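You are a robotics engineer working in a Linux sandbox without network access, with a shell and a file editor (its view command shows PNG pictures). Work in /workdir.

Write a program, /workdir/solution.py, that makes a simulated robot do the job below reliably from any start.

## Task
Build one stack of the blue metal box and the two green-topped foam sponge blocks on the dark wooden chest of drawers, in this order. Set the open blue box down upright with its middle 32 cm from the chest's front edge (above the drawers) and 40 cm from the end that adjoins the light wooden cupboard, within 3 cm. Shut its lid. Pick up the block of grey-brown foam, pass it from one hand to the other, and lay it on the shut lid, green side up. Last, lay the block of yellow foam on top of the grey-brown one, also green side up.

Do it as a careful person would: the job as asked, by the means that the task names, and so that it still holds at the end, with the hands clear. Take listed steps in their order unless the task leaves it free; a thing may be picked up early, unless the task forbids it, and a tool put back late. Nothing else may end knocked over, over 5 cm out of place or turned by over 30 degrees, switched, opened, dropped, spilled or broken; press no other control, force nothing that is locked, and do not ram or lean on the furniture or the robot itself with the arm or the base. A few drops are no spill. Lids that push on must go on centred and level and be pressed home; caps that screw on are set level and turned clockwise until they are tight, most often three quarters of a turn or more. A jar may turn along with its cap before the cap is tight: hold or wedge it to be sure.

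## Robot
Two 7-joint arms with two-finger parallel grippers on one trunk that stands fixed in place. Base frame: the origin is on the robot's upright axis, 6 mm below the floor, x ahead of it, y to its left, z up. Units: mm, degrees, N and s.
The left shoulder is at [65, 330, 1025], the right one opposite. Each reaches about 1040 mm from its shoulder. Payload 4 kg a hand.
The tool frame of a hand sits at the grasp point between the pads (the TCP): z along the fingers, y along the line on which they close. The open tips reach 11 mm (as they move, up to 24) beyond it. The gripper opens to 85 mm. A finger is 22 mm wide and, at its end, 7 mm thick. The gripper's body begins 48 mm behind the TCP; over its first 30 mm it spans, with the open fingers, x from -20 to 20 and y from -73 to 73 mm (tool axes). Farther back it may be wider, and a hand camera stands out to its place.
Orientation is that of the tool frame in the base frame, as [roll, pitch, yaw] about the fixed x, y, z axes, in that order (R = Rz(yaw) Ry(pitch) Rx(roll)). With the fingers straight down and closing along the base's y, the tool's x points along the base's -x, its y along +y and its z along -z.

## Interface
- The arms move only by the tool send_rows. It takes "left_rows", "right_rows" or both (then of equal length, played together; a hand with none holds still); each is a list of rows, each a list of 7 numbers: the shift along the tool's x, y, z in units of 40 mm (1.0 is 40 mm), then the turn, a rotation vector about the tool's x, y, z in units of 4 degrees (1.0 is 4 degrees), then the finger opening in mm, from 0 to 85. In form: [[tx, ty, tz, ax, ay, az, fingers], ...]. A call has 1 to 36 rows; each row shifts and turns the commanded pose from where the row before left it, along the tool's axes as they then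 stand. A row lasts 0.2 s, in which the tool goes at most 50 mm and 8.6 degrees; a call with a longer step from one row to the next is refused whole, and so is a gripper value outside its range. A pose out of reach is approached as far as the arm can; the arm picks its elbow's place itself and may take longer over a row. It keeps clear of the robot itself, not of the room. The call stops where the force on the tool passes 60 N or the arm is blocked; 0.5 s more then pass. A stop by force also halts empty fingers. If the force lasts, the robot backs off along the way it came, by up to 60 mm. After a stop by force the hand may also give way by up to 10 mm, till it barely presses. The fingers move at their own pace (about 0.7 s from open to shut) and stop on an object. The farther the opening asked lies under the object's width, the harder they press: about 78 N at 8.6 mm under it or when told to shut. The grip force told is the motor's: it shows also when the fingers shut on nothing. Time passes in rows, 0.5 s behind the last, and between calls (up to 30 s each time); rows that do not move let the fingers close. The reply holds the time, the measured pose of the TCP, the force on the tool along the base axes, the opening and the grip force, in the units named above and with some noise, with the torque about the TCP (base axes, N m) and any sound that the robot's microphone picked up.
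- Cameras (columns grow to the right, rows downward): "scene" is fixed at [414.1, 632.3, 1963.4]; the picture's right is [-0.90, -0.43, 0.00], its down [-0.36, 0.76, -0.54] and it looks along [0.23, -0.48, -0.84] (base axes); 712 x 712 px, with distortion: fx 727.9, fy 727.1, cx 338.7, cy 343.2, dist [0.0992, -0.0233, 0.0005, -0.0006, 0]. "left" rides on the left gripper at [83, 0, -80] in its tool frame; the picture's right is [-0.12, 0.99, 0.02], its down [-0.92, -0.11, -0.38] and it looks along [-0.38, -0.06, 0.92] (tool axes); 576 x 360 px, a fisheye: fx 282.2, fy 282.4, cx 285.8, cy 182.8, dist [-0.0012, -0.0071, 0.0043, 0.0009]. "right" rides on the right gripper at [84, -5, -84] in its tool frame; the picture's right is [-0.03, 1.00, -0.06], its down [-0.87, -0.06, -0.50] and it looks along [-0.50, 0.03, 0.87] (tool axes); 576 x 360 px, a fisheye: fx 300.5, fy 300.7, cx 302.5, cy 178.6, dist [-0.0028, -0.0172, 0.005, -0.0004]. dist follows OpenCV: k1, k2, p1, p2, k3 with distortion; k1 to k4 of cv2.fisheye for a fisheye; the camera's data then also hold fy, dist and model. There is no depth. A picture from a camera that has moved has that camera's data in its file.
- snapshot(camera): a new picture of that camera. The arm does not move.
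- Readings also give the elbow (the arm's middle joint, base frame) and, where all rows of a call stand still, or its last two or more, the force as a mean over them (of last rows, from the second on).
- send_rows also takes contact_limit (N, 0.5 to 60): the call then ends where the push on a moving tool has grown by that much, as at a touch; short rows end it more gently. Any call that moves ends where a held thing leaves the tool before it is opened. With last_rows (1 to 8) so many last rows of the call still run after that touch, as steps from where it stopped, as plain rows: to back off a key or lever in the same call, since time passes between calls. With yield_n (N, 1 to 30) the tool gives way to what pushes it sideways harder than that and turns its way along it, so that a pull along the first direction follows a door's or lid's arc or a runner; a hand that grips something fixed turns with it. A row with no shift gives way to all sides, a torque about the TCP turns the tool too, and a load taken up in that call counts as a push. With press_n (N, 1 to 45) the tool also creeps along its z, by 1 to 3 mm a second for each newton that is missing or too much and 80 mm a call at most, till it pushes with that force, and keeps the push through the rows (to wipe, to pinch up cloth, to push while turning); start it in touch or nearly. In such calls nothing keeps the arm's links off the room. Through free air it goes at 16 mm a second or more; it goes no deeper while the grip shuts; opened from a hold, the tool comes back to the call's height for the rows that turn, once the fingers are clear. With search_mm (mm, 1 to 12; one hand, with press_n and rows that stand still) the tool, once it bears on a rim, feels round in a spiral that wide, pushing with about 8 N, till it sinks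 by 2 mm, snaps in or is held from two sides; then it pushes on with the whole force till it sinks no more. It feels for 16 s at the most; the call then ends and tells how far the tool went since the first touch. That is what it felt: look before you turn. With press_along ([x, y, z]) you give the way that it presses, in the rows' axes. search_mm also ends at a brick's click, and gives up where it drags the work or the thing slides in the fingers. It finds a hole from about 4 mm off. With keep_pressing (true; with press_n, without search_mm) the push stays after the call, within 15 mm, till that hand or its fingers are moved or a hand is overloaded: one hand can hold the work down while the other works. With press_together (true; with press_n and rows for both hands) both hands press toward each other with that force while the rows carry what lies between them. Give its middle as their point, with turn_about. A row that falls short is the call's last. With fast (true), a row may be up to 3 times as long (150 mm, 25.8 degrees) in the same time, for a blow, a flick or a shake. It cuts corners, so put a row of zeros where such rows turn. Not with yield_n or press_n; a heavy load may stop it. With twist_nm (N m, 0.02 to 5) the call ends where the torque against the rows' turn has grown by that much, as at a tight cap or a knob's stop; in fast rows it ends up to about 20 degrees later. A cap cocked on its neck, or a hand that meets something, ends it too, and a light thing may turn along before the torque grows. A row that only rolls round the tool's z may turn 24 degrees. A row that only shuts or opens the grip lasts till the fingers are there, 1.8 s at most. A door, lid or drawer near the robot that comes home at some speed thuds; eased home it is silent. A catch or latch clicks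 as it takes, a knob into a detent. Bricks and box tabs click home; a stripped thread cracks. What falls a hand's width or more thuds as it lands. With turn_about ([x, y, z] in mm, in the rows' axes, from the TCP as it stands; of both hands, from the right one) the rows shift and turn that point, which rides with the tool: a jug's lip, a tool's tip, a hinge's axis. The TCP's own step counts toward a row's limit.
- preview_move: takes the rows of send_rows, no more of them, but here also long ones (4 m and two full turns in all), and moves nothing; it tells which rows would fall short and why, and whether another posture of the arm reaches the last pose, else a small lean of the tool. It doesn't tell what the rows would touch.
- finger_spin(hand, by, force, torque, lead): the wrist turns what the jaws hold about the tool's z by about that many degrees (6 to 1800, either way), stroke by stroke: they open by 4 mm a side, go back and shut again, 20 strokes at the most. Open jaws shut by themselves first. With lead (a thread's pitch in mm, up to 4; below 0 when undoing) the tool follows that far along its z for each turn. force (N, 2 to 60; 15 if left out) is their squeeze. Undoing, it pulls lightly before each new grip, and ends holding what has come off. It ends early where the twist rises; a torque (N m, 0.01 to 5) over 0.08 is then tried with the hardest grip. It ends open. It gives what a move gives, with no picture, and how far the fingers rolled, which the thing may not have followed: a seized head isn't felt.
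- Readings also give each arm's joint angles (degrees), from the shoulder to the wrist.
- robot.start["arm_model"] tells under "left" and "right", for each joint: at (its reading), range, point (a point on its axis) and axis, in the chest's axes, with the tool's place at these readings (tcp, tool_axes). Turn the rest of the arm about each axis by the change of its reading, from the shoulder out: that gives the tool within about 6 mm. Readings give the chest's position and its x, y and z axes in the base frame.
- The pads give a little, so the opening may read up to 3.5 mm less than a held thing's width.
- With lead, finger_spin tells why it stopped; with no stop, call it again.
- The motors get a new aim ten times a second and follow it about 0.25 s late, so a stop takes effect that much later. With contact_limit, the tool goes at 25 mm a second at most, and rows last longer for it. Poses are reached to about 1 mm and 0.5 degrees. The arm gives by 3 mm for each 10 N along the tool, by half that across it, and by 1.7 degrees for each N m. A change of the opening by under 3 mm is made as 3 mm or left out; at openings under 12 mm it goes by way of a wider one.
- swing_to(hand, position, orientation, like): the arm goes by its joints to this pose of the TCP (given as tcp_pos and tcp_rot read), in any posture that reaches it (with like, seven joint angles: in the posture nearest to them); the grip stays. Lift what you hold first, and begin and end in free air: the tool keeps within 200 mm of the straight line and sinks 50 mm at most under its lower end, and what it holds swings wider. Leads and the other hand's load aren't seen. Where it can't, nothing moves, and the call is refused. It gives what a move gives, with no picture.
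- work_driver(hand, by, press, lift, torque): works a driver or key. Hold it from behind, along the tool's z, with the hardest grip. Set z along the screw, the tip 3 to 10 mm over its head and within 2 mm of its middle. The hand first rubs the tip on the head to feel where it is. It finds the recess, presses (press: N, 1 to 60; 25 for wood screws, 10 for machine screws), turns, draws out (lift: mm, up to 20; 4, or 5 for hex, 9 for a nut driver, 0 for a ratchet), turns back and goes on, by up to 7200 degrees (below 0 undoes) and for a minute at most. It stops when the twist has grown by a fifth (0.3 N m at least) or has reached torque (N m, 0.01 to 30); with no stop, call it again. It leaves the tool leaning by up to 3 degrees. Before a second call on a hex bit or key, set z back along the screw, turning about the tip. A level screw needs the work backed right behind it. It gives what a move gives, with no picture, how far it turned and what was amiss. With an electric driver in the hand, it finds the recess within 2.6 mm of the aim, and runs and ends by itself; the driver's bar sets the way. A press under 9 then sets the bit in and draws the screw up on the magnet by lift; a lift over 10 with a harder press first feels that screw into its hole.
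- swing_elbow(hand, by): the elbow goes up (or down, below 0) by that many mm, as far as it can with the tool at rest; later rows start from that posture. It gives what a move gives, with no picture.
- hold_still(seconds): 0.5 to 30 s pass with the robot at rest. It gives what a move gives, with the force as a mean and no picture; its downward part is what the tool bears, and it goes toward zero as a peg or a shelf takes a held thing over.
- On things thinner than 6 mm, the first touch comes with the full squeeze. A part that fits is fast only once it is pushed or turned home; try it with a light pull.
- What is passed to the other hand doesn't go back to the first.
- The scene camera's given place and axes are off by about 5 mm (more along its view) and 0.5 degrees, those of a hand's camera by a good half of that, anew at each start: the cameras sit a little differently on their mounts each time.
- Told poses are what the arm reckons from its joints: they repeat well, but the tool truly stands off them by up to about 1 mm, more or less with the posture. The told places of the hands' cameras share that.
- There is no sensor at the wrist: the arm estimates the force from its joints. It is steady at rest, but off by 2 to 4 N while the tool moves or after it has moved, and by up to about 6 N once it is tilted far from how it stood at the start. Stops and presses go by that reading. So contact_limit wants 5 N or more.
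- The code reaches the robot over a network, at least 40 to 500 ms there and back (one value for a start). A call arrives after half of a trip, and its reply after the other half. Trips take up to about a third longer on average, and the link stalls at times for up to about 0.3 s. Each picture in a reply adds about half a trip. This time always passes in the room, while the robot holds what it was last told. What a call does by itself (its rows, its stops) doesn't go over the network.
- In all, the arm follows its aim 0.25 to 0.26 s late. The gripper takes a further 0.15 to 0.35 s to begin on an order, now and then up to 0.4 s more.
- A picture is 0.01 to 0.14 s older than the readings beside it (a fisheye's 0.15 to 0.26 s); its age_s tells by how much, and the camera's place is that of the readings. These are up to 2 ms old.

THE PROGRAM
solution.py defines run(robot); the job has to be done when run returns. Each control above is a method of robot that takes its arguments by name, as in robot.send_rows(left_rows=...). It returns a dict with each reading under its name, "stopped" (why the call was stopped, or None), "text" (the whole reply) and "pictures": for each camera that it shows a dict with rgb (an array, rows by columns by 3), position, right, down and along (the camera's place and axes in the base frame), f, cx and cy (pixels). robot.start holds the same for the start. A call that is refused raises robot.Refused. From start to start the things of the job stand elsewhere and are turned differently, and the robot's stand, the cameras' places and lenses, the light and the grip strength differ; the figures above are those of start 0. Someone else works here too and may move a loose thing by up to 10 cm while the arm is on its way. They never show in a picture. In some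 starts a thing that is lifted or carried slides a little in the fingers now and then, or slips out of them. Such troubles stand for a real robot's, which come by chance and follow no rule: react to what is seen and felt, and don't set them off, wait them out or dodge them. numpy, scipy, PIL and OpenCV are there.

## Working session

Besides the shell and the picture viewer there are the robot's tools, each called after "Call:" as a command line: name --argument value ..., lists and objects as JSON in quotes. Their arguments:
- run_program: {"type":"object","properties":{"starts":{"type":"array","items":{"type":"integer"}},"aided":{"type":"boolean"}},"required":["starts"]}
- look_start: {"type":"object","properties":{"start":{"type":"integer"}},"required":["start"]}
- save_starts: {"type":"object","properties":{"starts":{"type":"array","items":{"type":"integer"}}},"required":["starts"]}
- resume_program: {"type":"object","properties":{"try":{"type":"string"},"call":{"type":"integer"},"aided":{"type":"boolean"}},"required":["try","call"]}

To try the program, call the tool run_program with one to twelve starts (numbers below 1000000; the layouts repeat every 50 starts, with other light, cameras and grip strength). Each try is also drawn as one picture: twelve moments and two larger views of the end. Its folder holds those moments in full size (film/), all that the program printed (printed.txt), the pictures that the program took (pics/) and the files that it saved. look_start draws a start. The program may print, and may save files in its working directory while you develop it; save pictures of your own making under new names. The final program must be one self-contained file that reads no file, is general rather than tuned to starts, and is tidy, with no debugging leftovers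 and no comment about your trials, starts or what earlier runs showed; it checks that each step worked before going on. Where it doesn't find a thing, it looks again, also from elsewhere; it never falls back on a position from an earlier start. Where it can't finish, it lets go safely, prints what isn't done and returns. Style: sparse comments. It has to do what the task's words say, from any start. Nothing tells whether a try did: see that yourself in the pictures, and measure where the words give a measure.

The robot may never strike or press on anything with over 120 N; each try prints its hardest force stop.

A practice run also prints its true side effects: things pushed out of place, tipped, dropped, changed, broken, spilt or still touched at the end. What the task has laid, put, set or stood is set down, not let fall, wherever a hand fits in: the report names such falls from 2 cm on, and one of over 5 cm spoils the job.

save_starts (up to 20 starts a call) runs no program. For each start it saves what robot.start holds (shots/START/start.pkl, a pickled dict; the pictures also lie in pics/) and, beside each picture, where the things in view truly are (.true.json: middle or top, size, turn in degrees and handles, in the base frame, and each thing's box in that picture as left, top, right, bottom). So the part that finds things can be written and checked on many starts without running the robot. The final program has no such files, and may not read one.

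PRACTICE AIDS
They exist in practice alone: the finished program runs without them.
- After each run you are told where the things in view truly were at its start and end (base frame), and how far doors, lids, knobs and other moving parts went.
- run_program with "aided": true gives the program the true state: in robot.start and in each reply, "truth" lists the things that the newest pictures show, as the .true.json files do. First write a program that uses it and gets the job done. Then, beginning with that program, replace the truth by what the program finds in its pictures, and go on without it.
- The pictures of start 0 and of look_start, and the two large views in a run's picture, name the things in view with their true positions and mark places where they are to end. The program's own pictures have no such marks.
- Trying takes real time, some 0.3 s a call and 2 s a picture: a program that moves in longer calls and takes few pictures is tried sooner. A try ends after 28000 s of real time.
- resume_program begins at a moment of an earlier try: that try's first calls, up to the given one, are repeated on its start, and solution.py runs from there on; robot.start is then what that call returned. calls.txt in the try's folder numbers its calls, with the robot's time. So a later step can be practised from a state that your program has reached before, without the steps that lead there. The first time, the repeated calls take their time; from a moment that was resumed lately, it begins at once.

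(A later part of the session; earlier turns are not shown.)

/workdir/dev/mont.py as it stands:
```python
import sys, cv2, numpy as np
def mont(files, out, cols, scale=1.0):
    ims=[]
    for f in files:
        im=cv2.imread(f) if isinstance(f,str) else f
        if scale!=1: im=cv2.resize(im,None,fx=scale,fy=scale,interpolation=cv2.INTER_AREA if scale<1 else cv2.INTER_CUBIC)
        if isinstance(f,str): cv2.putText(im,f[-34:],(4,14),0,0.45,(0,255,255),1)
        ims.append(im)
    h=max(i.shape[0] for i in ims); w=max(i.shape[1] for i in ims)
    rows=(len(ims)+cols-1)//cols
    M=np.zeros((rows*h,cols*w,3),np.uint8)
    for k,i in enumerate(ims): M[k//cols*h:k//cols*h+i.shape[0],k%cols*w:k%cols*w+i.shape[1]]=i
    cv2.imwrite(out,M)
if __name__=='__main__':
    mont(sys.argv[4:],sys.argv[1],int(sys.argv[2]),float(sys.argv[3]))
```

View /workdir/view/m1.png

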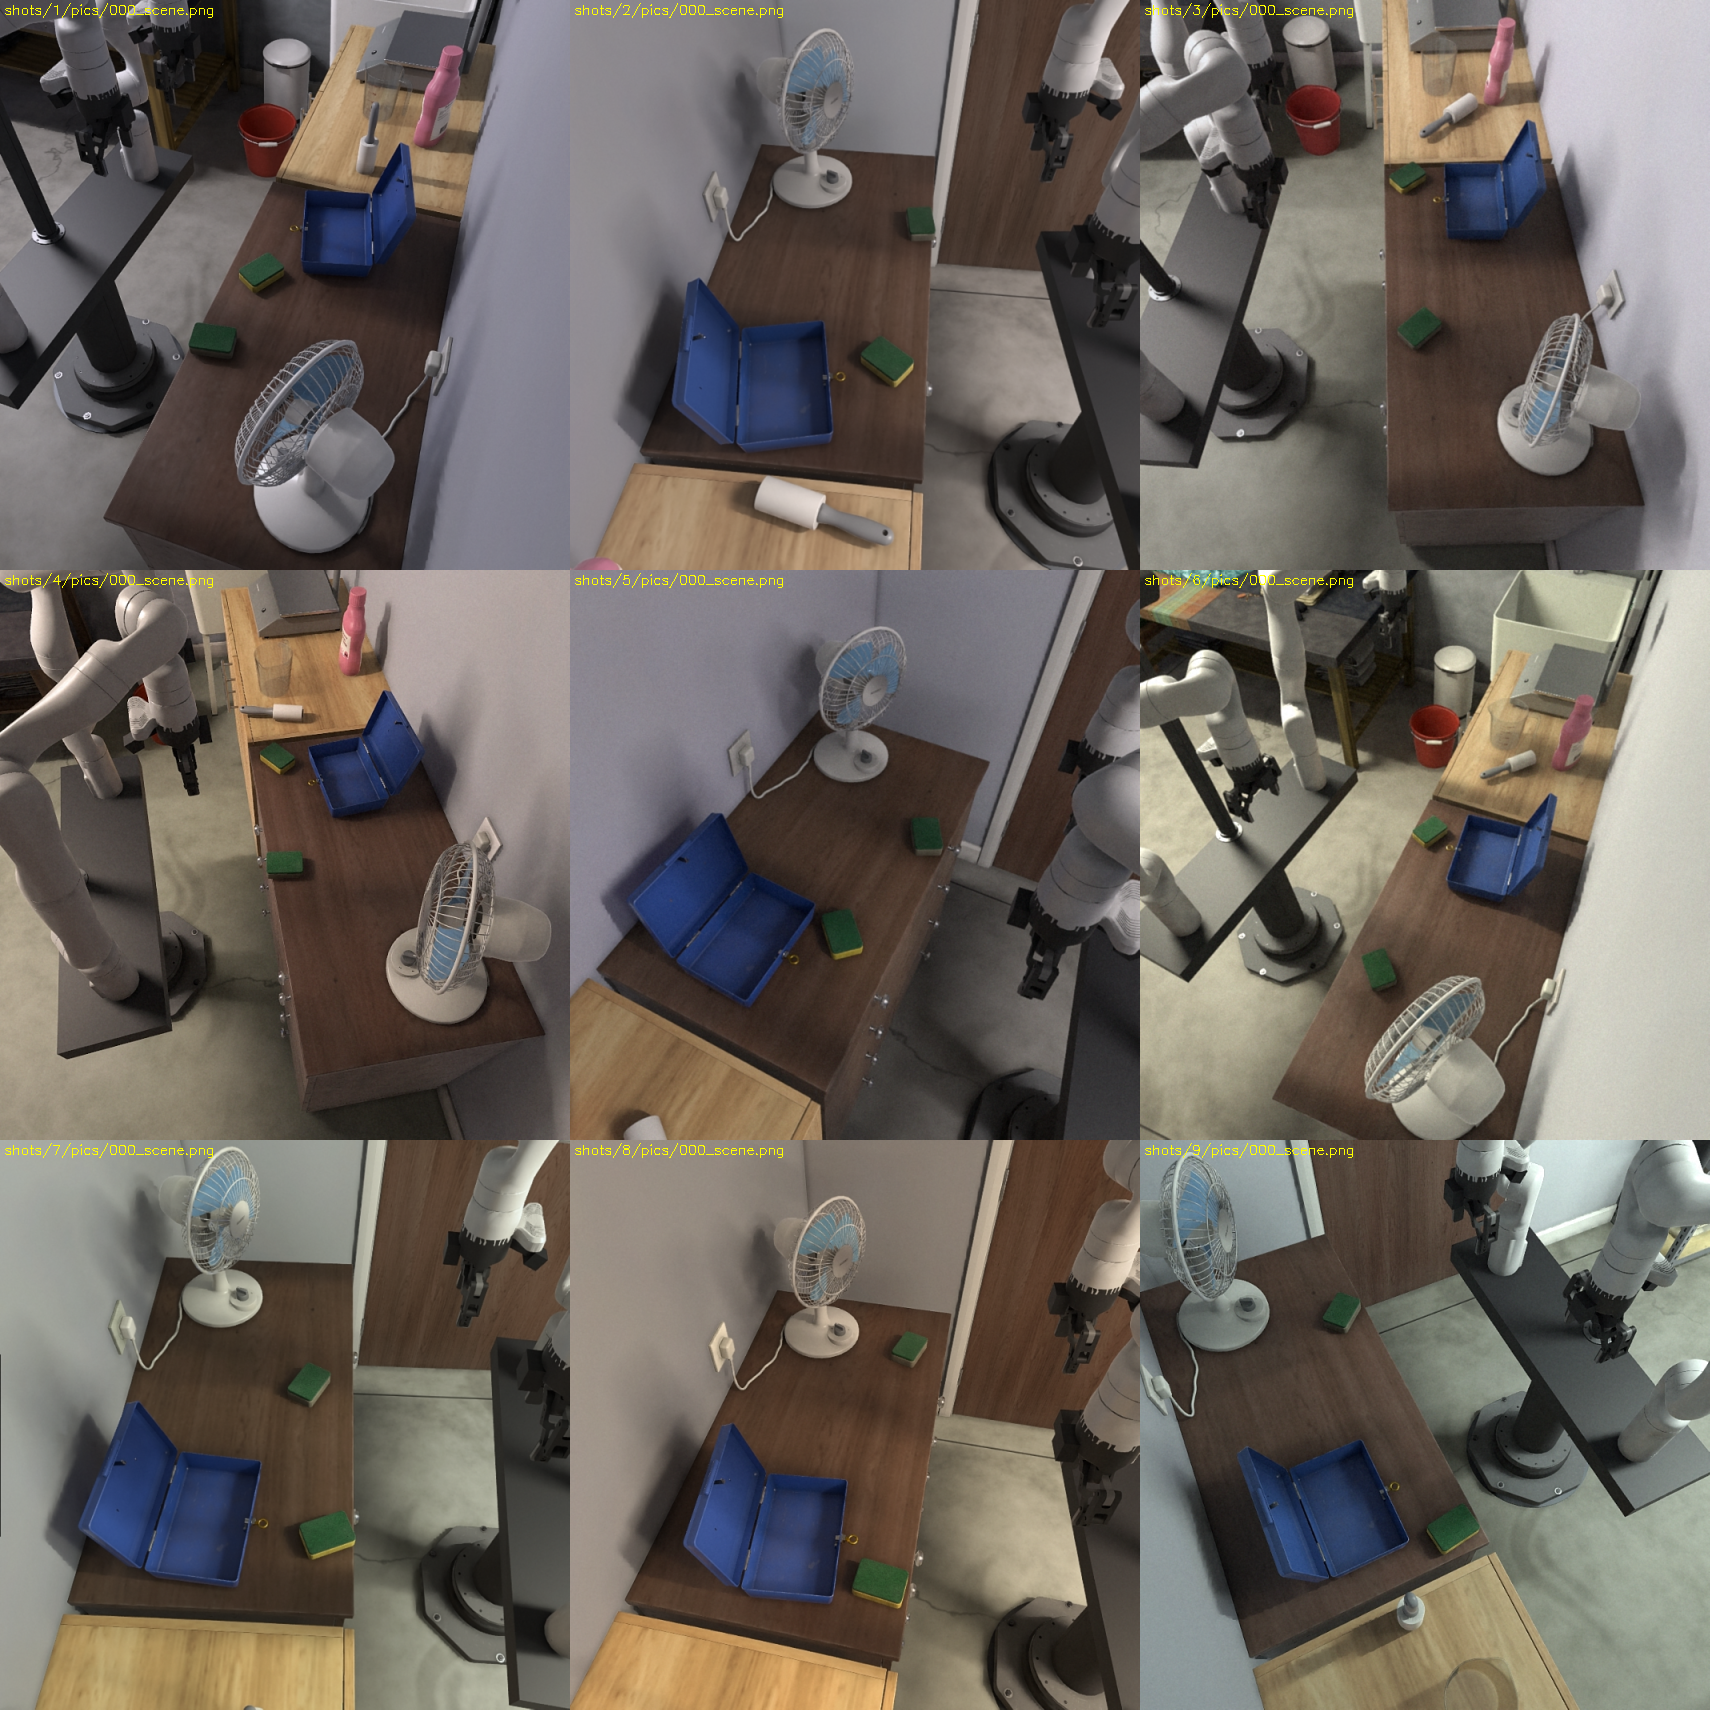

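View /workdir/view/m2.png

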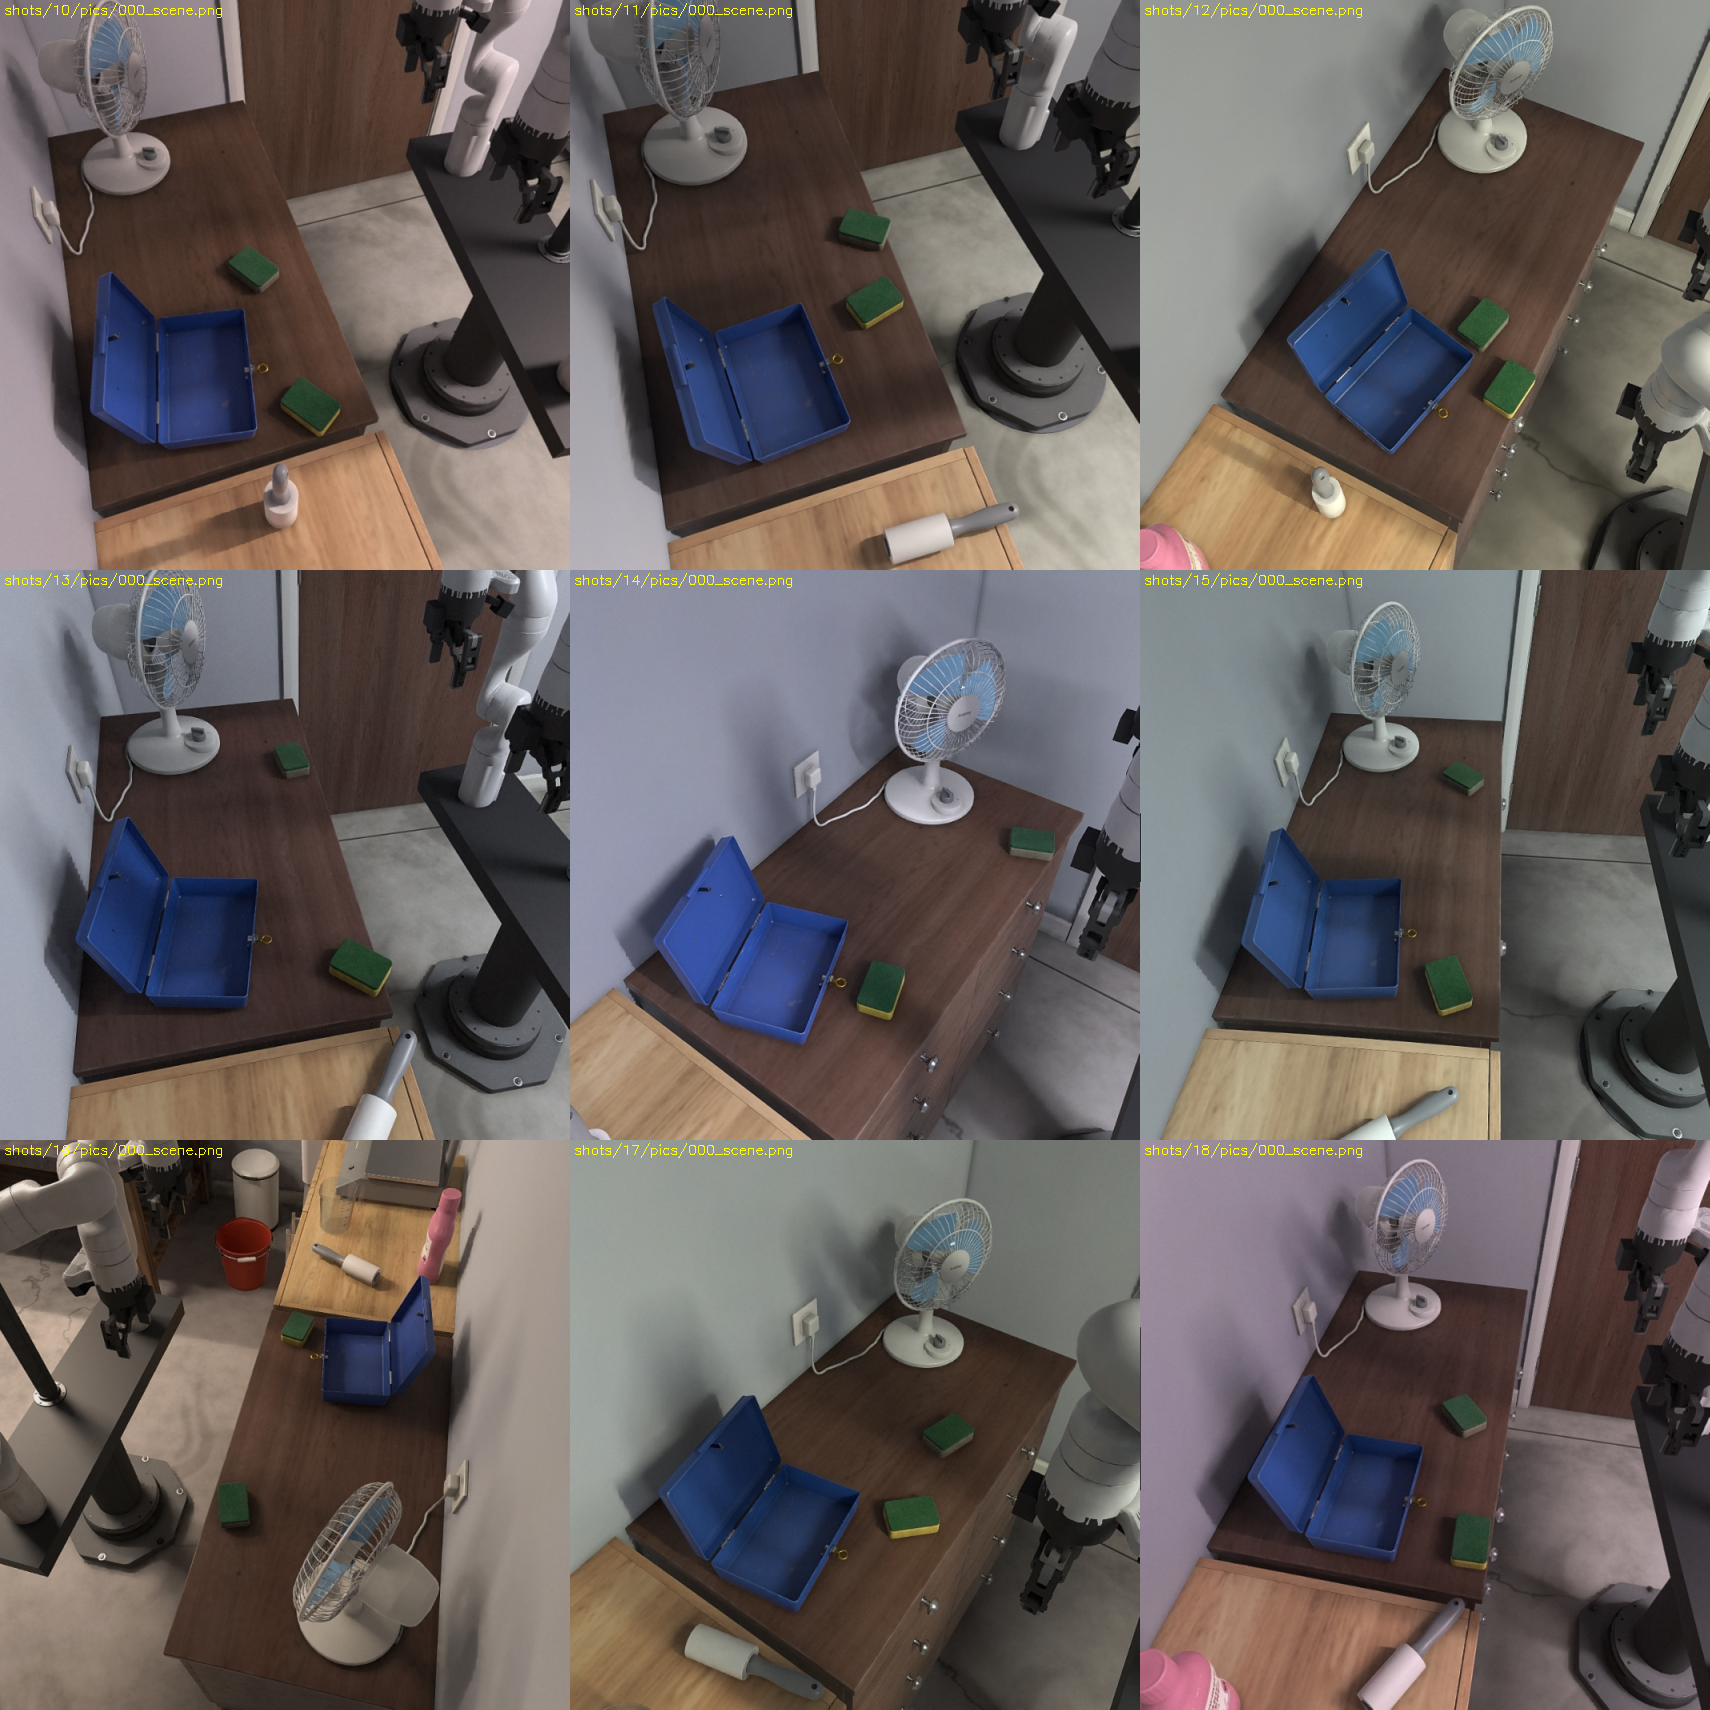

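```bash
cd /workdir; python3 - <<'E'
import cv2,sys
sys.path.insert(0,'dev')
from mont import mont
def crop(i,x0,y0,s,z=600):
    im=cv2.imread(f'shots/{i}/pics/000_scene.png')[y0:y0+s,x0:x0+s]
    im=(255*(im/255.)**0.7).astype('uint8')
    return cv2.resize(im,(z,z),interpolation=cv2.INTER_CUBIC)
mont([crop(7,470,10,240),crop(4,130,80,220),crop(2,110,330,260),crop(11,90,340,260),crop(14,90,320,290),crop(16,210,160,190)],'view/z.png',3)
E
```

```text
(no output)
```

View /workdir/view/z.png

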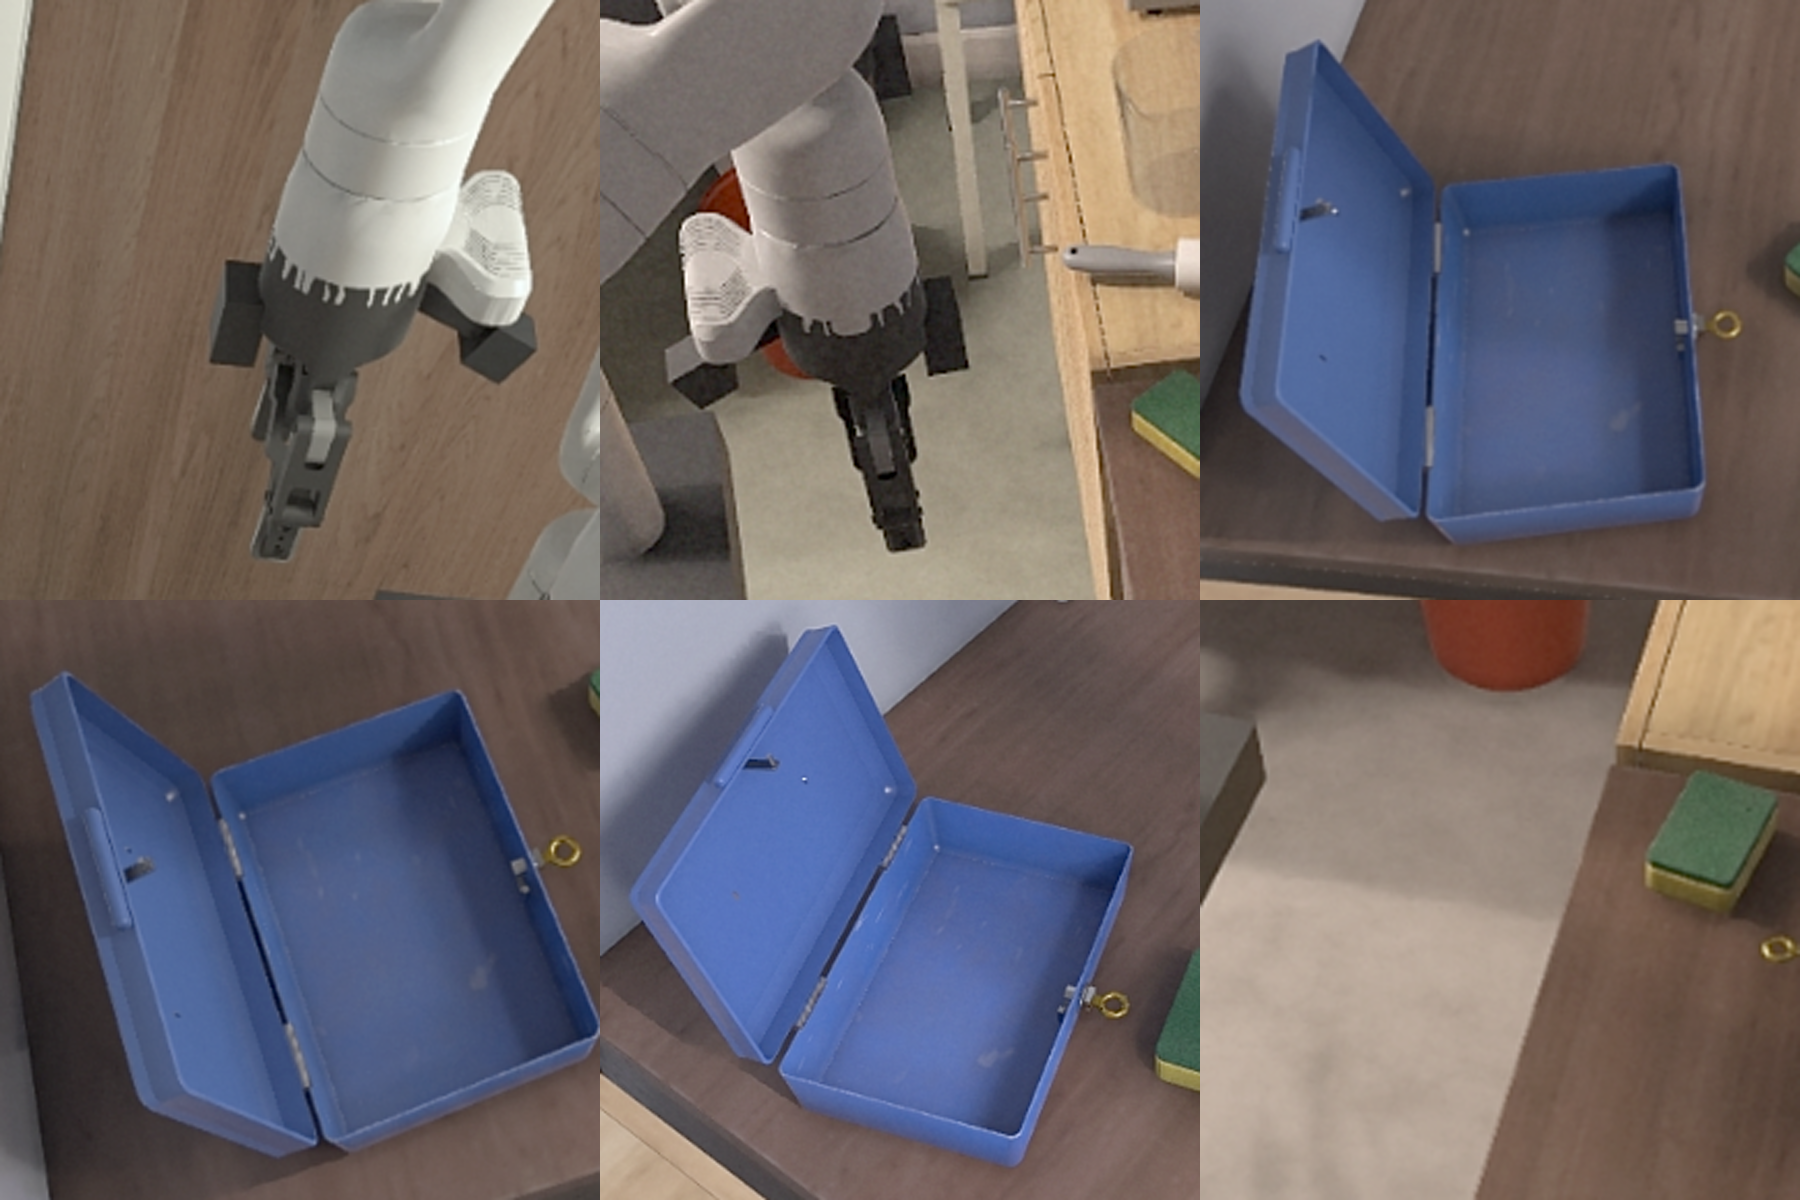

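```bash
cd /workdir; cat > dev/kin.py <<'E'
import numpy as np, pickle, json
from scipy.spatial.transform import Rotation as Rot
def load(i): return pickle.load(open(f'/workdir/shots/{i}/start.pkl','rb'))
def truth(i):
    d={}
    for c in ('left','right','scene'):
        for t in json.load(open(f'/workdir/shots/{i}/pics/000_{c}.true.json'))['things']: d[t['name']]=t
    return d
def unit(v): v=np.asarray(v,float); return v/np.linalg.norm(v)
def dirv(a): a=np.radians(a); return np.array([np.cos(a),np.sin(a),0])
Z=np.array([0,0,1.])
def goal(T):
    c=T['packing chest top']; u=dirv(c['yaw']); v=dirv(c['yaw']+90)
    return np.array(c['top'])+(320-c['size'][1]/2)*v-(c['size'][0]/2-400)*u, c['yaw']+90
E
python3 - <<'E'
import sys; sys.path.insert(0,'dev')
from kin import *
m=load(0)['arm_model']['left']; P=np.array(m['point'])
print(np.linalg.norm(P[3]-P[1]),np.linalg.norm(P[5]-P[3]),np.linalg.norm(m['tcp']-P[5]))
SL=np.array([60,330,1025.]);SR=np.array([60,-330,1025.])
for i in range(20):
    T=truth(i); b=T['cash box']; g,gy=goal(T)
    out=[]
    for c,y in ((np.array(b['centre']),b['yaw']+90),(g+[0,0,27],gy)):
        f=dirv(y); l=dirv(y+90)
        for S,s in ((SL,1),(SR,-1)):
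            for tilt,off in ((30,30),(45,30),(50,-40)):
                t=np.radians(tilt); z=f*np.sin(t)-Z*np.cos(t)
                w=c+s*l*125+off*f+Z*8-310*z
                out.append(int(np.linalg.norm(w-S)))
            out.append('|')
    ch=T['packing chest top']; u=dirv(ch['yaw']); v=dirv(ch['yaw']+90)
    rel=lambda p:(int((np.array(p)-ch['top'])@v+ch['size'][1]/2),int((np.array(p)-ch['top'])@u+ch['size'][0]/2))
    print(i,g.round(),*out,rel(b['centre']),b['yaw']-ch['yaw'],rel(T['sponge']['centre']),rel(T['grimy old sponge']['centre']))
E
```

```text
420.7417378867944 314.3823945452416 309.50021001608377
0 [814.  56. 882.] 570 496 405 | 740 682 616 | 657 588 506 | 707 637 551 | (262, 184) -4.0 (40, 171) (43, 387)
1 [840. -66. 852.] 534 468 389 | 688 619 533 | 717 653 575 | 687 616 528 | (220, 159) 13.0 (79, 335) (42, 555)
2 [ 837. -143.  852.] 636 567 483 | 726 659 575 | 757 691 608 | 657 587 500 | (269, 143) 13.0 (75, 224) (27, 643)
3 [904.  41. 863.] 631 558 468 | 798 738 666 | 741 674 592 | 784 714 626 | (250, 158) -3.0 (66, 48) (78, 552)
4 [ 818. -147.  861.] 621 551 464 | 663 598 519 | 742 676 596 | 641 570 483 | (258, 191) 5.0 (71, 74) (32, 455)
5 [ 873. -134.  853.] 692 621 531 | 721 662 592 | 784 717 635 | 695 625 538 | (266, 181) -3.0 (107, 281) (49, 610)
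6 [899. -12. 870.] 606 534 448 | 759 692 609 | 753 687 607 | 764 693 604 | (238, 172) 5.0 (49, 134) (92, 600)
7 [850.  25. 865.] 615 543 453 | 772 714 647 | 695 628 547 | 727 656 569 | (279, 158) -5.0 (47, 138) (97, 507)
8 [ 850. -188.  852.] 630 560 474 | 661 595 515 | 789 724 644 | 666 595 507 | (227, 171) 6.0 (54, 113) (86, 762)
9 [856.  -8. 855.] 609 536 446 | 737 680 613 | 718 649 564 | 710 642 558 | (236, 178) 0.0 (55, 48) (58, 667)
10 [894.  -5. 859.] 670 598 509 | 790 735 670 | 745 679 598 | 757 687 599 | (277, 157) -9.0 (107, 48) (124, 379)
11 [845. -75. 854.] 644 573 483 | 742 679 602 | 732 665 582 | 680 611 525 | (281, 171) 5.0 (71, 278) (37, 449)
12 [ 854. -154.  850.] 636 565 476 | 650 601 551 | 773 709 628 | 675 605 516 | (209, 168) -13.0 (19, 252) (123, 350)
13 [ 847. -170.  884.] 726 653 564 | 709 654 594 | 783 716 636 | 673 601 512 | (293, 181) -12.0 (31, 81) (50, 677)
14 [812.  42. 850.] 572 502 415 | 780 714 631 | 664 594 507 | 682 618 539 | (268, 171) 19.0 (105, 247) (48, 762)
15 [900. -67. 854.] 667 597 509 | 784 718 636 | 774 709 627 | 741 671 583 | (276, 161) 6.0 (92, 78) (95, 665)
16 [833.  -8. 861.] 571 499 410 | 740 675 596 | 692 625 544 | 696 626 539 | (258, 159) 7.0 (85, 70) (50, 627)
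17 [ 831. -163.  853.] 585 516 434 | 666 599 515 | 756 693 616 | 656 585 495 | (236, 142) 9.0 (82, 304) (124, 524)
18 [ 851. -204.  863.] 660 588 499 | 678 616 542 | 800 735 655 | 669 597 508 | (243, 146) 0.0 (33, 91) (95, 401)
19 [828.  14. 853.] 562 491 405 | 713 666 617 | 675 610 530 | 700 630 543 | (230, 146) -13.0 (32, 93) (89, 713)
```

Call:
save_starts --starts '[20,21,22,23,24,25,26,27,28,29,30,31,32,33,34,51,53,54,56,66]'

```text
shots/20: start.pkl, pics/000_scene.true.json, pics/000_right.true.json, pics/000_left.true.json
shots/21: start.pkl, pics/000_scene.true.json, pics/000_right.true.json, pics/000_left.true.json
shots/22: start.pkl, pics/000_scene.true.json, pics/000_right.true.json, pics/000_left.true.json
shots/23: start.pkl, pics/000_scene.true.json, pics/000_right.true.json, pics/000_left.true.json
shots/24: start.pkl, pics/000_scene.true.json, pics/000_right.true.json, pics/000_left.true.json
shots/25: start.pkl, pics/000_scene.true.json, pics/000_right.true.json, pics/000_left.true.json
shots/26: start.pkl, pics/000_scene.true.json, pics/000_right.true.json, pics/000_left.true.json
shots/27: start.pkl, pics/000_scene.true.json, pics/000_right.true.json, pics/000_left.true.json
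shots/28: start.pkl, pics/000_scene.true.json, pics/000_right.true.json, pics/000_left.true.json
shots/29: start.pkl, pics/000_scene.true.json, pics/000_right.true.json, pics/000_left.true.json
shots/30: start.pkl, pics/000_scene.true.json, pics/000_right.true.json, pics/000_left.true.json
shots/31: start.pkl, pics/000_scene.true.json, pics/000_right.true.json, pics/000_left.true.json
shots/32: start.pkl, pics/000_scene.true.json, pics/000_right.true.json, pics/000_left.true.json
shots/33: start.pkl, pics/000_scene.true.json, pics/000_right.true.json, pics/000_left.true.json
shots/34: start.pkl, pics/000_scene.true.json, pics/000_right.true.json, pics/000_left.true.json
shots/51: start.pkl, pics/000_scene.true.json, pics/000_right.true.json, pics/000_left.true.json
shots/53: start.pkl, pics/000_scene.true.json, pics/000_right.true.json, pics/000_left.true.json
shots/54: start.pkl, pics/000_scene.true.json, pics/000_right.true.json, pics/000_left.true.json
shots/56: start.pkl, pics/000_scene.true.json, pics/000_right.true.json, pics/000_left.true.json
shots/66: start.pkl, pics/000_scene.true.json, pics/000_right.true.json, pics/000_left.true.json
```

```bash
cd /workdir; ls . dev shots; python3 - <<'E'
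import sys; sys.path.insert(0,'dev')
from kin import *
SL=np.array([60,330,1025.]);SR=np.array([60,-330,1025.])
for i in list(range(20,35))+[51,53,54,56,66]:
    T=truth(i); b=T['cash box']; g,gy=goal(T)
    out=[]
    for c,y in ((np.array(b['centre']),b['yaw']+90),(g+[0,0,27],gy)):
        f=dirv(y); l=dirv(y+90)
        for S,s in ((SL,1),(SR,-1)):
            for tilt,off in ((45,30),):
                t=np.radians(tilt); z=f*np.sin(t)-Z*np.cos(t)
                w=c+s*l*125+off*f+Z*8-310*z
                out.append(int(np.linalg.norm(w-S)))
    ch=T['packing chest top']; u=dirv(ch['yaw']); v=dirv(ch['yaw']+90)
    rel=lambda p:(int((np.array(p)-ch['top'])@v+ch['size'][1]/2),int((np.array(p)-ch['top'])@u+ch['size'][0]/2))
    s=load(i)
    print(i,g.round(),*out,rel(b['centre']),b['yaw']-ch['yaw'],b['size'],ch['size'],T['cash box lid']['now'],rel(T['sponge']['centre']),rel(T['grimy old sponge']['centre']),T['sponge']['top_z']-g[2],s['pictures']['scene']['position'],s['left_tcp_pos'])
E
python3 dev/mont.py view/m1.png 5 0.5 shots/{20,21,22,23,24,25,26,27,28,29,30,31,32,33,34,51,53,54,56,66}/pics/000_scene.png
```

```text
.:
dev
pics
shots
start0
view

dev:
kin.py
mont.py

shots:
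0
1
10
11
12
13
14
15
16
17
18
19
2
20
21
22
23
24
25
26
27
28
29
3
30
31
32
33
34
4
5
51
53
54
56
6
66
7
8
9
20 [ 844. -105.  849.] 521 640 675 610 (246, 127) 0.0 [244.0, 164.0, 52.0] [930.0, 499.0] 105.0 (23, 268) (108, 707) 31.0 [ 767.4  862.4 1816.6] [317.1, 567.3, 1199.7]
21 [ 887. -175.  842.] 632 683 747 635 (282, 152) 6.0 [246.0, 165.0, 53.0] [933.0, 500.0] 105.0 (42, 114) (40, 514) 32.0 [ 652.1  652.  1738.4] [337.6, 166.1, 1196.8]
22 [843. -45. 879.] 484 628 652 625 (218, 194) 17.0 [251.0, 169.0, 54.0] [967.0, 518.0] 105.0 (48, 261) (37, 817) 32.0 [ 385.1  720.6 2267.4] [339.6, 163.3, 1238.3]
23 [870. -44. 857.] 546 655 671 652 (215, 162) -19.0 [250.0, 168.0, 54.0] [948.0, 508.0] 105.0 (25, 123) (89, 481) 32.0 [ 248.3  695.3 1662.1] [314.7, 206.3, 1215.2]
24 [880.  16. 860.] 537 691 659 683 (242, 172) -8.0 [253.0, 170.0, 52.0] [948.0, 508.0] 105.0 (25, 242) (114, 427) 32.0 [ 799.3  851.3 1682.6] [311.1, 210.4, 1219.2]
25 [ 819. -119.  858.] 537 610 661 579 (226, 153) -15.0 [246.0, 165.0, 53.0] [948.0, 508.0] 105.0 (54, 147) (90, 677) 32.0 [ 545.3 1184.2 1958.8] [320.0, 565.1, 1213.0]
26 [ 901. -103.  850.] 567 674 724 666 (241, 152) 6.0 [247.0, 166.0, 52.0] [930.0, 498.0] 105.0 (60, 325) (61, 657) 32.0 [ 509.8  590.4 1858.8] [339.9, 160.2, 1204.7]
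27 [ 861. -182.  861.] 586 623 731 609 (240, 154) -1.0 [250.0, 168.0, 53.0] [948.0, 508.0] 105.0 (26, 183) (101, 368) 32.0 [ 837.1  667.3 1697.6] [351.0, 134.7, 1218.5]
28 [872. -20. 853.] 520 681 662 663 (255, 166) 6.0 [241.0, 162.0, 52.0] [933.0, 500.0] 105.0 (65, 262) (23, 627) 32.0 [ 648.  -767.  1956.9] [331.9, 177.3, 1203.9]
29 [ 850. -104.  862.] 548 631 684 610 (236, 180) 3.0 [250.0, 168.0, 52.0] [948.0, 508.0] 105.0 (67, 256) (43, 416) 32.0 [ 682.6  774.3 1661. ] [351.8, 132.4, 1219.6]
30 [ 850. -158.  883.] 599 642 711 611 (285, 169) -2.0 [258.0, 174.0, 53.0] [964.0, 517.0] 105.0 (115, 260) (123, 413) 32.0 [ 204.3 -844.6 1907. ] [341.4, 158.1, 1246.1]
31 [801. 123. 874.] 485 725 564 650 (243, 174) 3.0 [255.0, 171.0, 55.0] [966.0, 518.0] 105.0 (36, 228) (120, 799) 33.0 [ 567.6 -661.3 1936. ] [250.2, 624.2, 1238.0]
32 [884. -10. 882.] 547 707 675 683 (268, 171) 5.0 [254.0, 171.0, 55.0] [966.0, 518.0] 105.0 (56, 250) (44, 760) 32.0 [ 911.6 -739.1 1977.4] [302.4, 582.4, 1244.7]
33 [ 832. -119.  846.] 543 623 672 589 (249, 162) -1.0 [250.0, 168.0, 53.0] [930.0, 499.0] 105.0 (63, 118) (85, 441) 32.0 [ 847.3  743.3 1630.7] [327.2, 185.3, 1203.2]
34 [ 835. -138.  861.] 545 610 687 588 (224, 158) -4.0 [254.0, 171.0, 54.0] [948.0, 508.0] 105.0 (53, 52) (88, 388) 32.0 [ 775.4  751.  1632.9] [347.2, 146.0, 1221.7]
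51 [840. -66. 852.] 468 619 653 616 (220, 159) 13.0 [254.0, 170.0, 52.0] [948.0, 508.0] 105.0 (79, 335) (42, 555) 32.0 [ 624.   507.8 1971.3] [346.9, 146.8, 1231.1]
53 [904.  41. 863.] 558 738 674 714 (250, 158) -3.0 [246.0, 165.0, 53.0] [948.0, 508.0] 105.0 (66, 48) (78, 552) 31.0 [ 815.3  841.6 1748.6] [289.1, 240.2, 1257.1]
54 [ 818. -147.  861.] 551 598 676 570 (258, 191) 5.0 [250.0, 168.0, 52.0] [948.0, 508.0] 105.0 (71, 74) (32, 455) 32.0 [ 798.5  512.8 1915.9] [355.6, 122.3, 1217.1]
56 [899. -12. 870.] 534 692 687 693 (238, 172) 5.0 [253.0, 170.0, 53.0] [948.0, 508.0] 105.0 (49, 134) (92, 600) 31.0 [ 813.6  745.1 2286. ] [336.4, 169.0, 1229.7]
66 [833.  -8. 861.] 499 675 625 626 (258, 159) 7.0 [254.0, 171.0, 53.0] [948.0, 508.0] 105.0 (85, 70) (50, 627) 32.0 [ 842.7  674.2 1867.2] [323.5, 191.9, 1221.7]
```

View /workdir/view/m1.png

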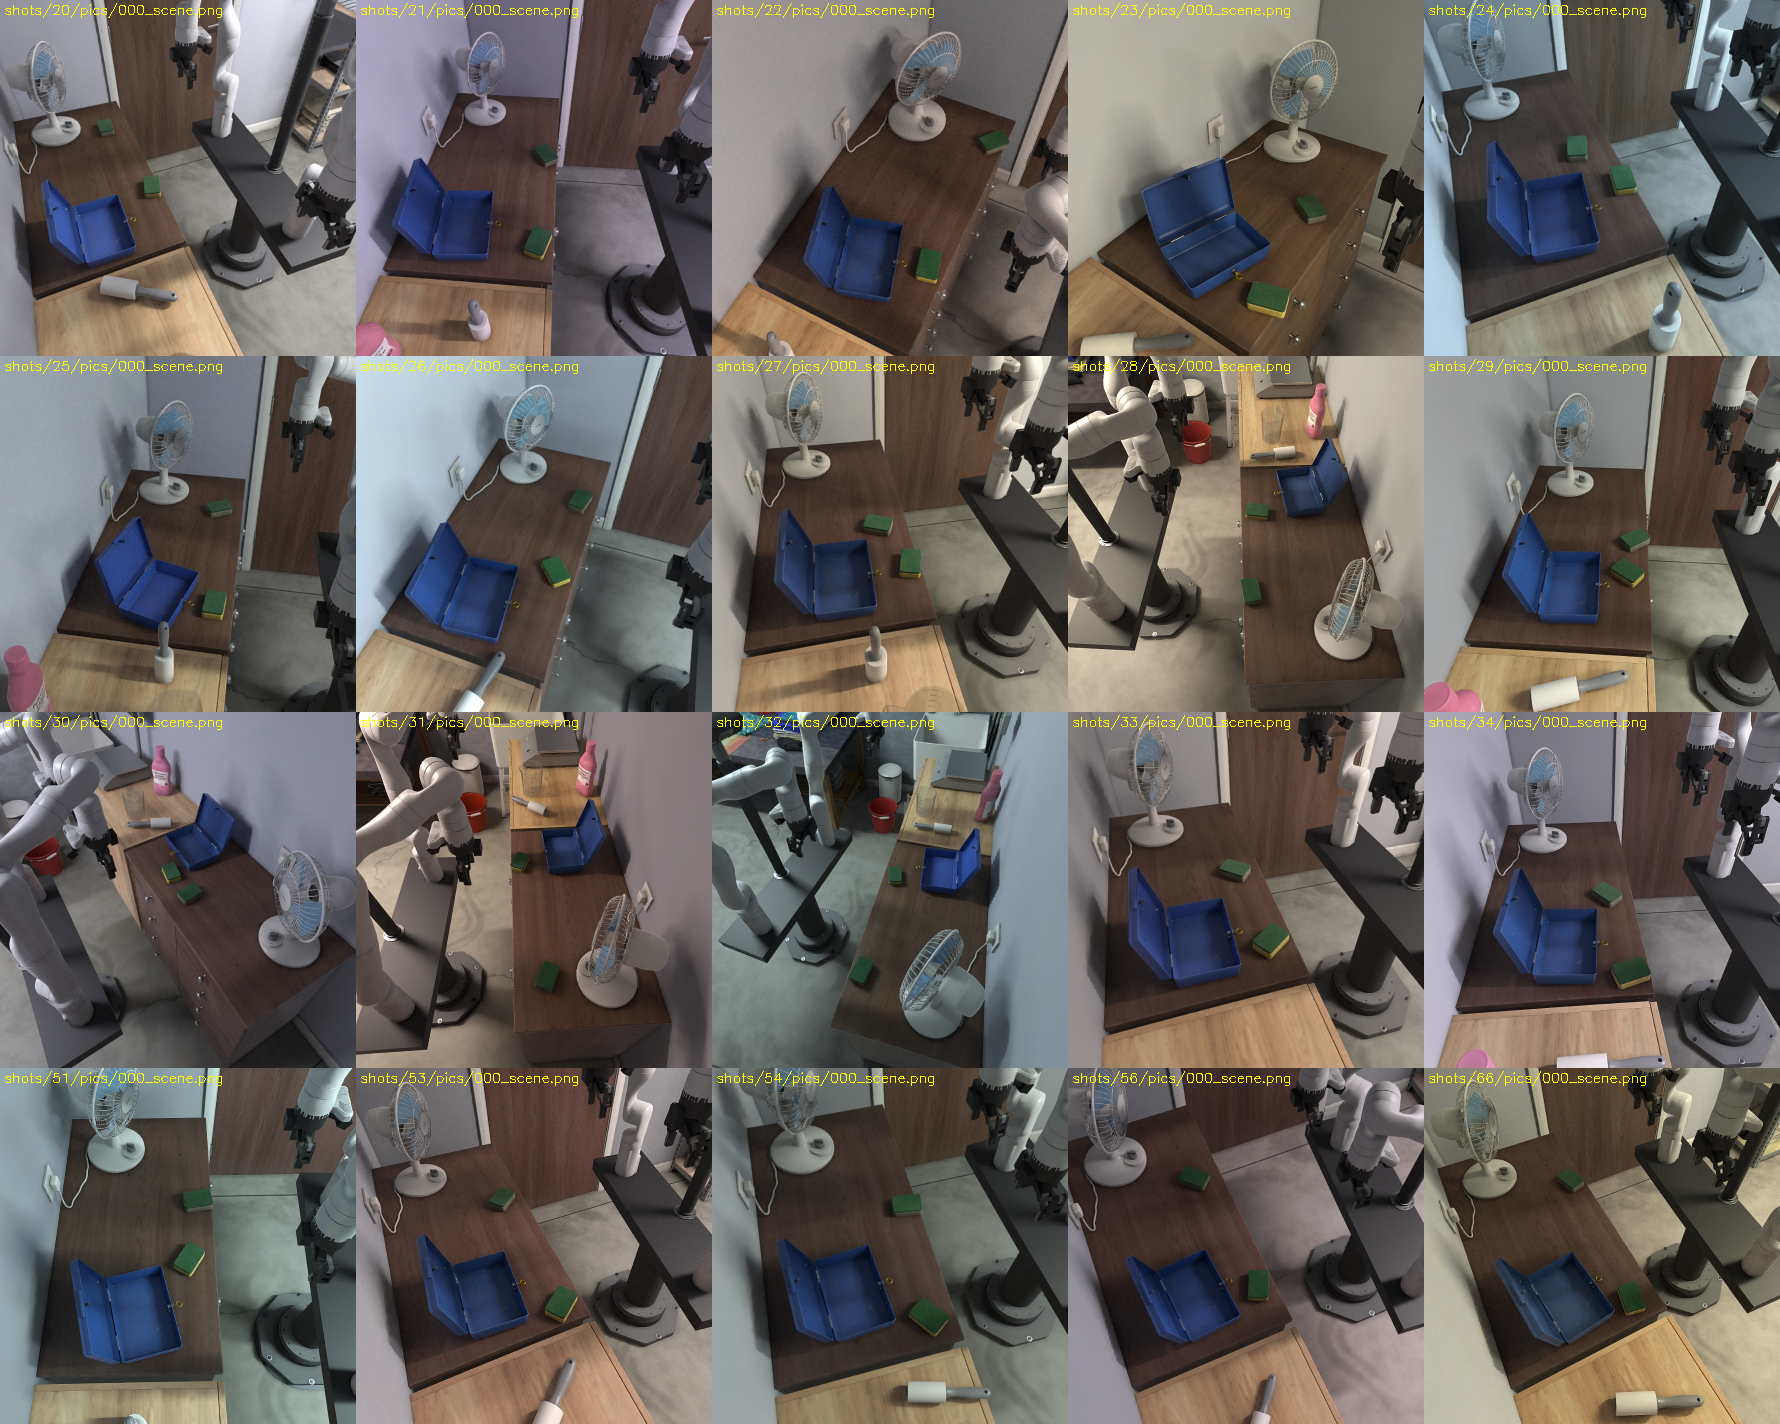

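```bash
cd /workdir; cat > dev/base.py <<'E'
import numpy as np
import cv2
from scipy.spatial.transform import Rotation as Rot
np.set_printoptions(precision=1, suppress=True, linewidth=200)
UP = np.array([0.0, 0.0, 1.0])
def unit(v):
    v = np.asarray(v, float); return v / np.linalg.norm(v)
def heading(a):
    a = np.radians(a); return np.array([np.cos(a), np.sin(a), 0.0])
def turn(axis, deg):
    return Rot.from_rotvec(unit(axis) * np.radians(deg)).as_matrix()
def aim(yaw, tilt):
    f = heading(yaw); t = np.radians(tilt)
    z = f * np.sin(t) - UP * np.cos(t); x = f * np.cos(t) + UP * np.sin(t)
    return np.column_stack([x, np.cross(z, x), z])
class Arms:
    def __init__(self, robot):
        self.robot = robot; self.r = robot.start
        self.grip = {h: min(85.0, self.r[h + '_grip_width']) if self.r[h+'_gripper_force']<5 else max(0,self.r[h + '_grip_width']-9) for h in ('left', 'right')}
        self.T = {}
        self.note(self.r)
    def note(self, r):
        self.r = r
        for t in r.get('truth', []) or []: self.T[t['name']] = t
        return r
    def pose(self, h):
        return np.array(self.r[h + '_tcp_pos'], float), Rot.from_euler('xyz', self.r[h + '_tcp_rot'], degrees=True).as_matrix()
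    def show(self, tag):
        r = self.r
        print('##', tag, 't', r['time'], 'stopped', r['stopped'], 'pics', list(r.get('pictures', {})), [l for l in r['text'].split('\n') if 'sound' in l or 'hear' in l])
        for h in ('left', 'right'):
            print('   ', h[0], r[h + '_tcp_pos'], r[h + '_tcp_rot'], 'F', r[h + '_force'], 'T', r[h + '_ft_torque'], 'w', r[h + '_grip_width'], r[h + '_gripper_force'], 'q', np.round(r[h + '_joint angles']).astype(int), 'el', np.round(r[h + '_elbow']).astype(int))
    def rows(self, paths, grips, step, ang):
        n = len(next(iter(paths.values())))
        cur = {h: self.pose(h) for h in paths}; rows = {h: [] for h in paths}
        for k in range(n):
            m = 1
            for h in paths:
                p, R = paths[h][k]
                m = max(m, int(np.ceil(np.linalg.norm(p - cur[h][0]) / step)), int(np.ceil(np.degrees(Rot.from_matrix(cur[h][1].T @ R).magnitude()) / ang)))
            for h in paths:
                p0, R0 = cur[h]; p, R = paths[h][k]
                w = Rot.from_matrix(R0.T @ R).as_rotvec() / m
                for i in range(m):
                    Ri = R0 @ Rot.from_rotvec(w * i).as_matrix()
                    rows[h].append([*map(float, Ri.T @ (p - p0) / m / 40), *map(float, np.degrees(w) / 4), float(grips[h])])
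                cur[h] = (p, R)
        return rows
    def go(self, step=40, ang=8, grip=None, still=0, **kw):
        paths = {h: kw.pop(h) for h in ('left', 'right') if h in kw}
        paths = {h: (v if isinstance(v, list) else [v]) for h, v in paths.items()}
        if grip is not None:
            for h in paths: self.grip[h] = grip
        rows = self.rows(paths, self.grip, step, ang)
        for h in rows: rows[h] += [[0, 0, 0, 0, 0, 0, float(self.grip[h])]] * still
        for i in range(0, len(next(iter(rows.values()))), 36):
            self.note(self.robot.send_rows(**{h + '_rows': v[i:i + 36] for h, v in rows.items()}, **kw))
            if self.r['stopped']: return False
        return True
    def fingers(self, n=2, **w):
        self.grip.update(w)
        self.note(self.robot.send_rows(**{h + '_rows': [[0, 0, 0, 0, 0, 0, float(v)]] * n for h, v in w.items()}))
    def swing(self, h, p, R, **kw):
        self.note(self.robot.swing_to(hand=h, position=[*map(float, p)], orientation=[*map(float, Rot.from_matrix(R).as_euler('xyz', degrees=True))], **kw))
    def snap(self, *cs):
        for c in cs:
            r = self.robot.snapshot(camera=c)
            for t in r.get('truth', []) or []: self.T[t['name']] = t
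        return r
E
cat > dev/e1.py <<'E'
def run(robot):
    A = Arms(robot); T = A.T
    print(type(robot.start['truth']), str(robot.start['truth'])[:300])
    b = T['cash box']; c = np.array(b['centre']); yaw = b['yaw'] + 90
    f, l = heading(yaw), heading(yaw + 90)
    ch = T['packing chest top']; cy = ch['yaw'] + 90
    g = np.array(ch['top']) + (320 - ch['size'][1] / 2) * heading(cy) + (ch['size'][0] / 2 - 400) * heading(cy + 90)
    pl, pr = np.array([420, 300, 1230.]), np.array([420, -150, 1230.])
    l0, r0 = A.pose('left')[0], A.pose('right')[0]
    A.go(left=[((l0 + pl) / 2, aim(-90, 0)), (pl, aim(0, 25))], right=[((r0 + pr) / 2, aim(90, 0)), (pr, aim(0, 25))])
    A.show('turned'); print(A.r['text'])
    r = A.snap('left', 'right', 'scene'); print(r.keys())
    R = aim(yaw, 45)
    gp = {h: c + s * l * (b['size'][0] / 2 - 1) + 25 * f + UP * 8 for h, s in (('left', 1), ('right', -1))}
    A.go(grip=50, **{h: (p + UP * 120 - f * 80, R) for h, p in gp.items()}); A.show('pre')
    A.snap('left', 'right', 'scene')
    A.go(**{h: (p + UP * 45 - f * 20, R) for h, p in gp.items()}); A.show('pre2')
    A.go(step=10, contact_limit=12, **{h: (p, R) for h, p in gp.items()}); A.show('at')
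    A.snap('left', 'right')
    A.fingers(left=0, right=0, n=4); A.show('shut')
    A.go(step=5, still=4, **{h: (p + UP * 18, R) for h, p in gp.items()}); A.show('lift')
    A.snap('left', 'right', 'scene'); print(T['cash box'])
    Q = turn(UP, cy - yaw); g[2] = c[2]
    A.go(step=15, ang=2, still=4, **{h: (g + Q @ (p - c) + UP * 18, Q @ R) for h, p in gp.items()}); A.show('carried')
    A.snap('scene'); print(T['cash box'])
    A.go(step=3, still=4, **{h: (g + Q @ (p - c), Q @ R) for h, p in gp.items()}); A.show('down')
    A.fingers(left=40, right=40, n=4); A.show('open')
    A.go(**{h: (g + Q @ (p - c) + UP * 120 - f * 80, Q @ R) for h, p in gp.items()}); A.show('up')
    A.snap('left', 'right', 'scene'); print(T['cash box'], T['cash box lid'], g)
    print(robot.preview_move(left_rows=[[0,0,5,0,0,0,40],[0,0,5,0,0,0,40]]))
E
cat dev/base.py dev/e1.py > solution.py
```

```text
(no output)
```

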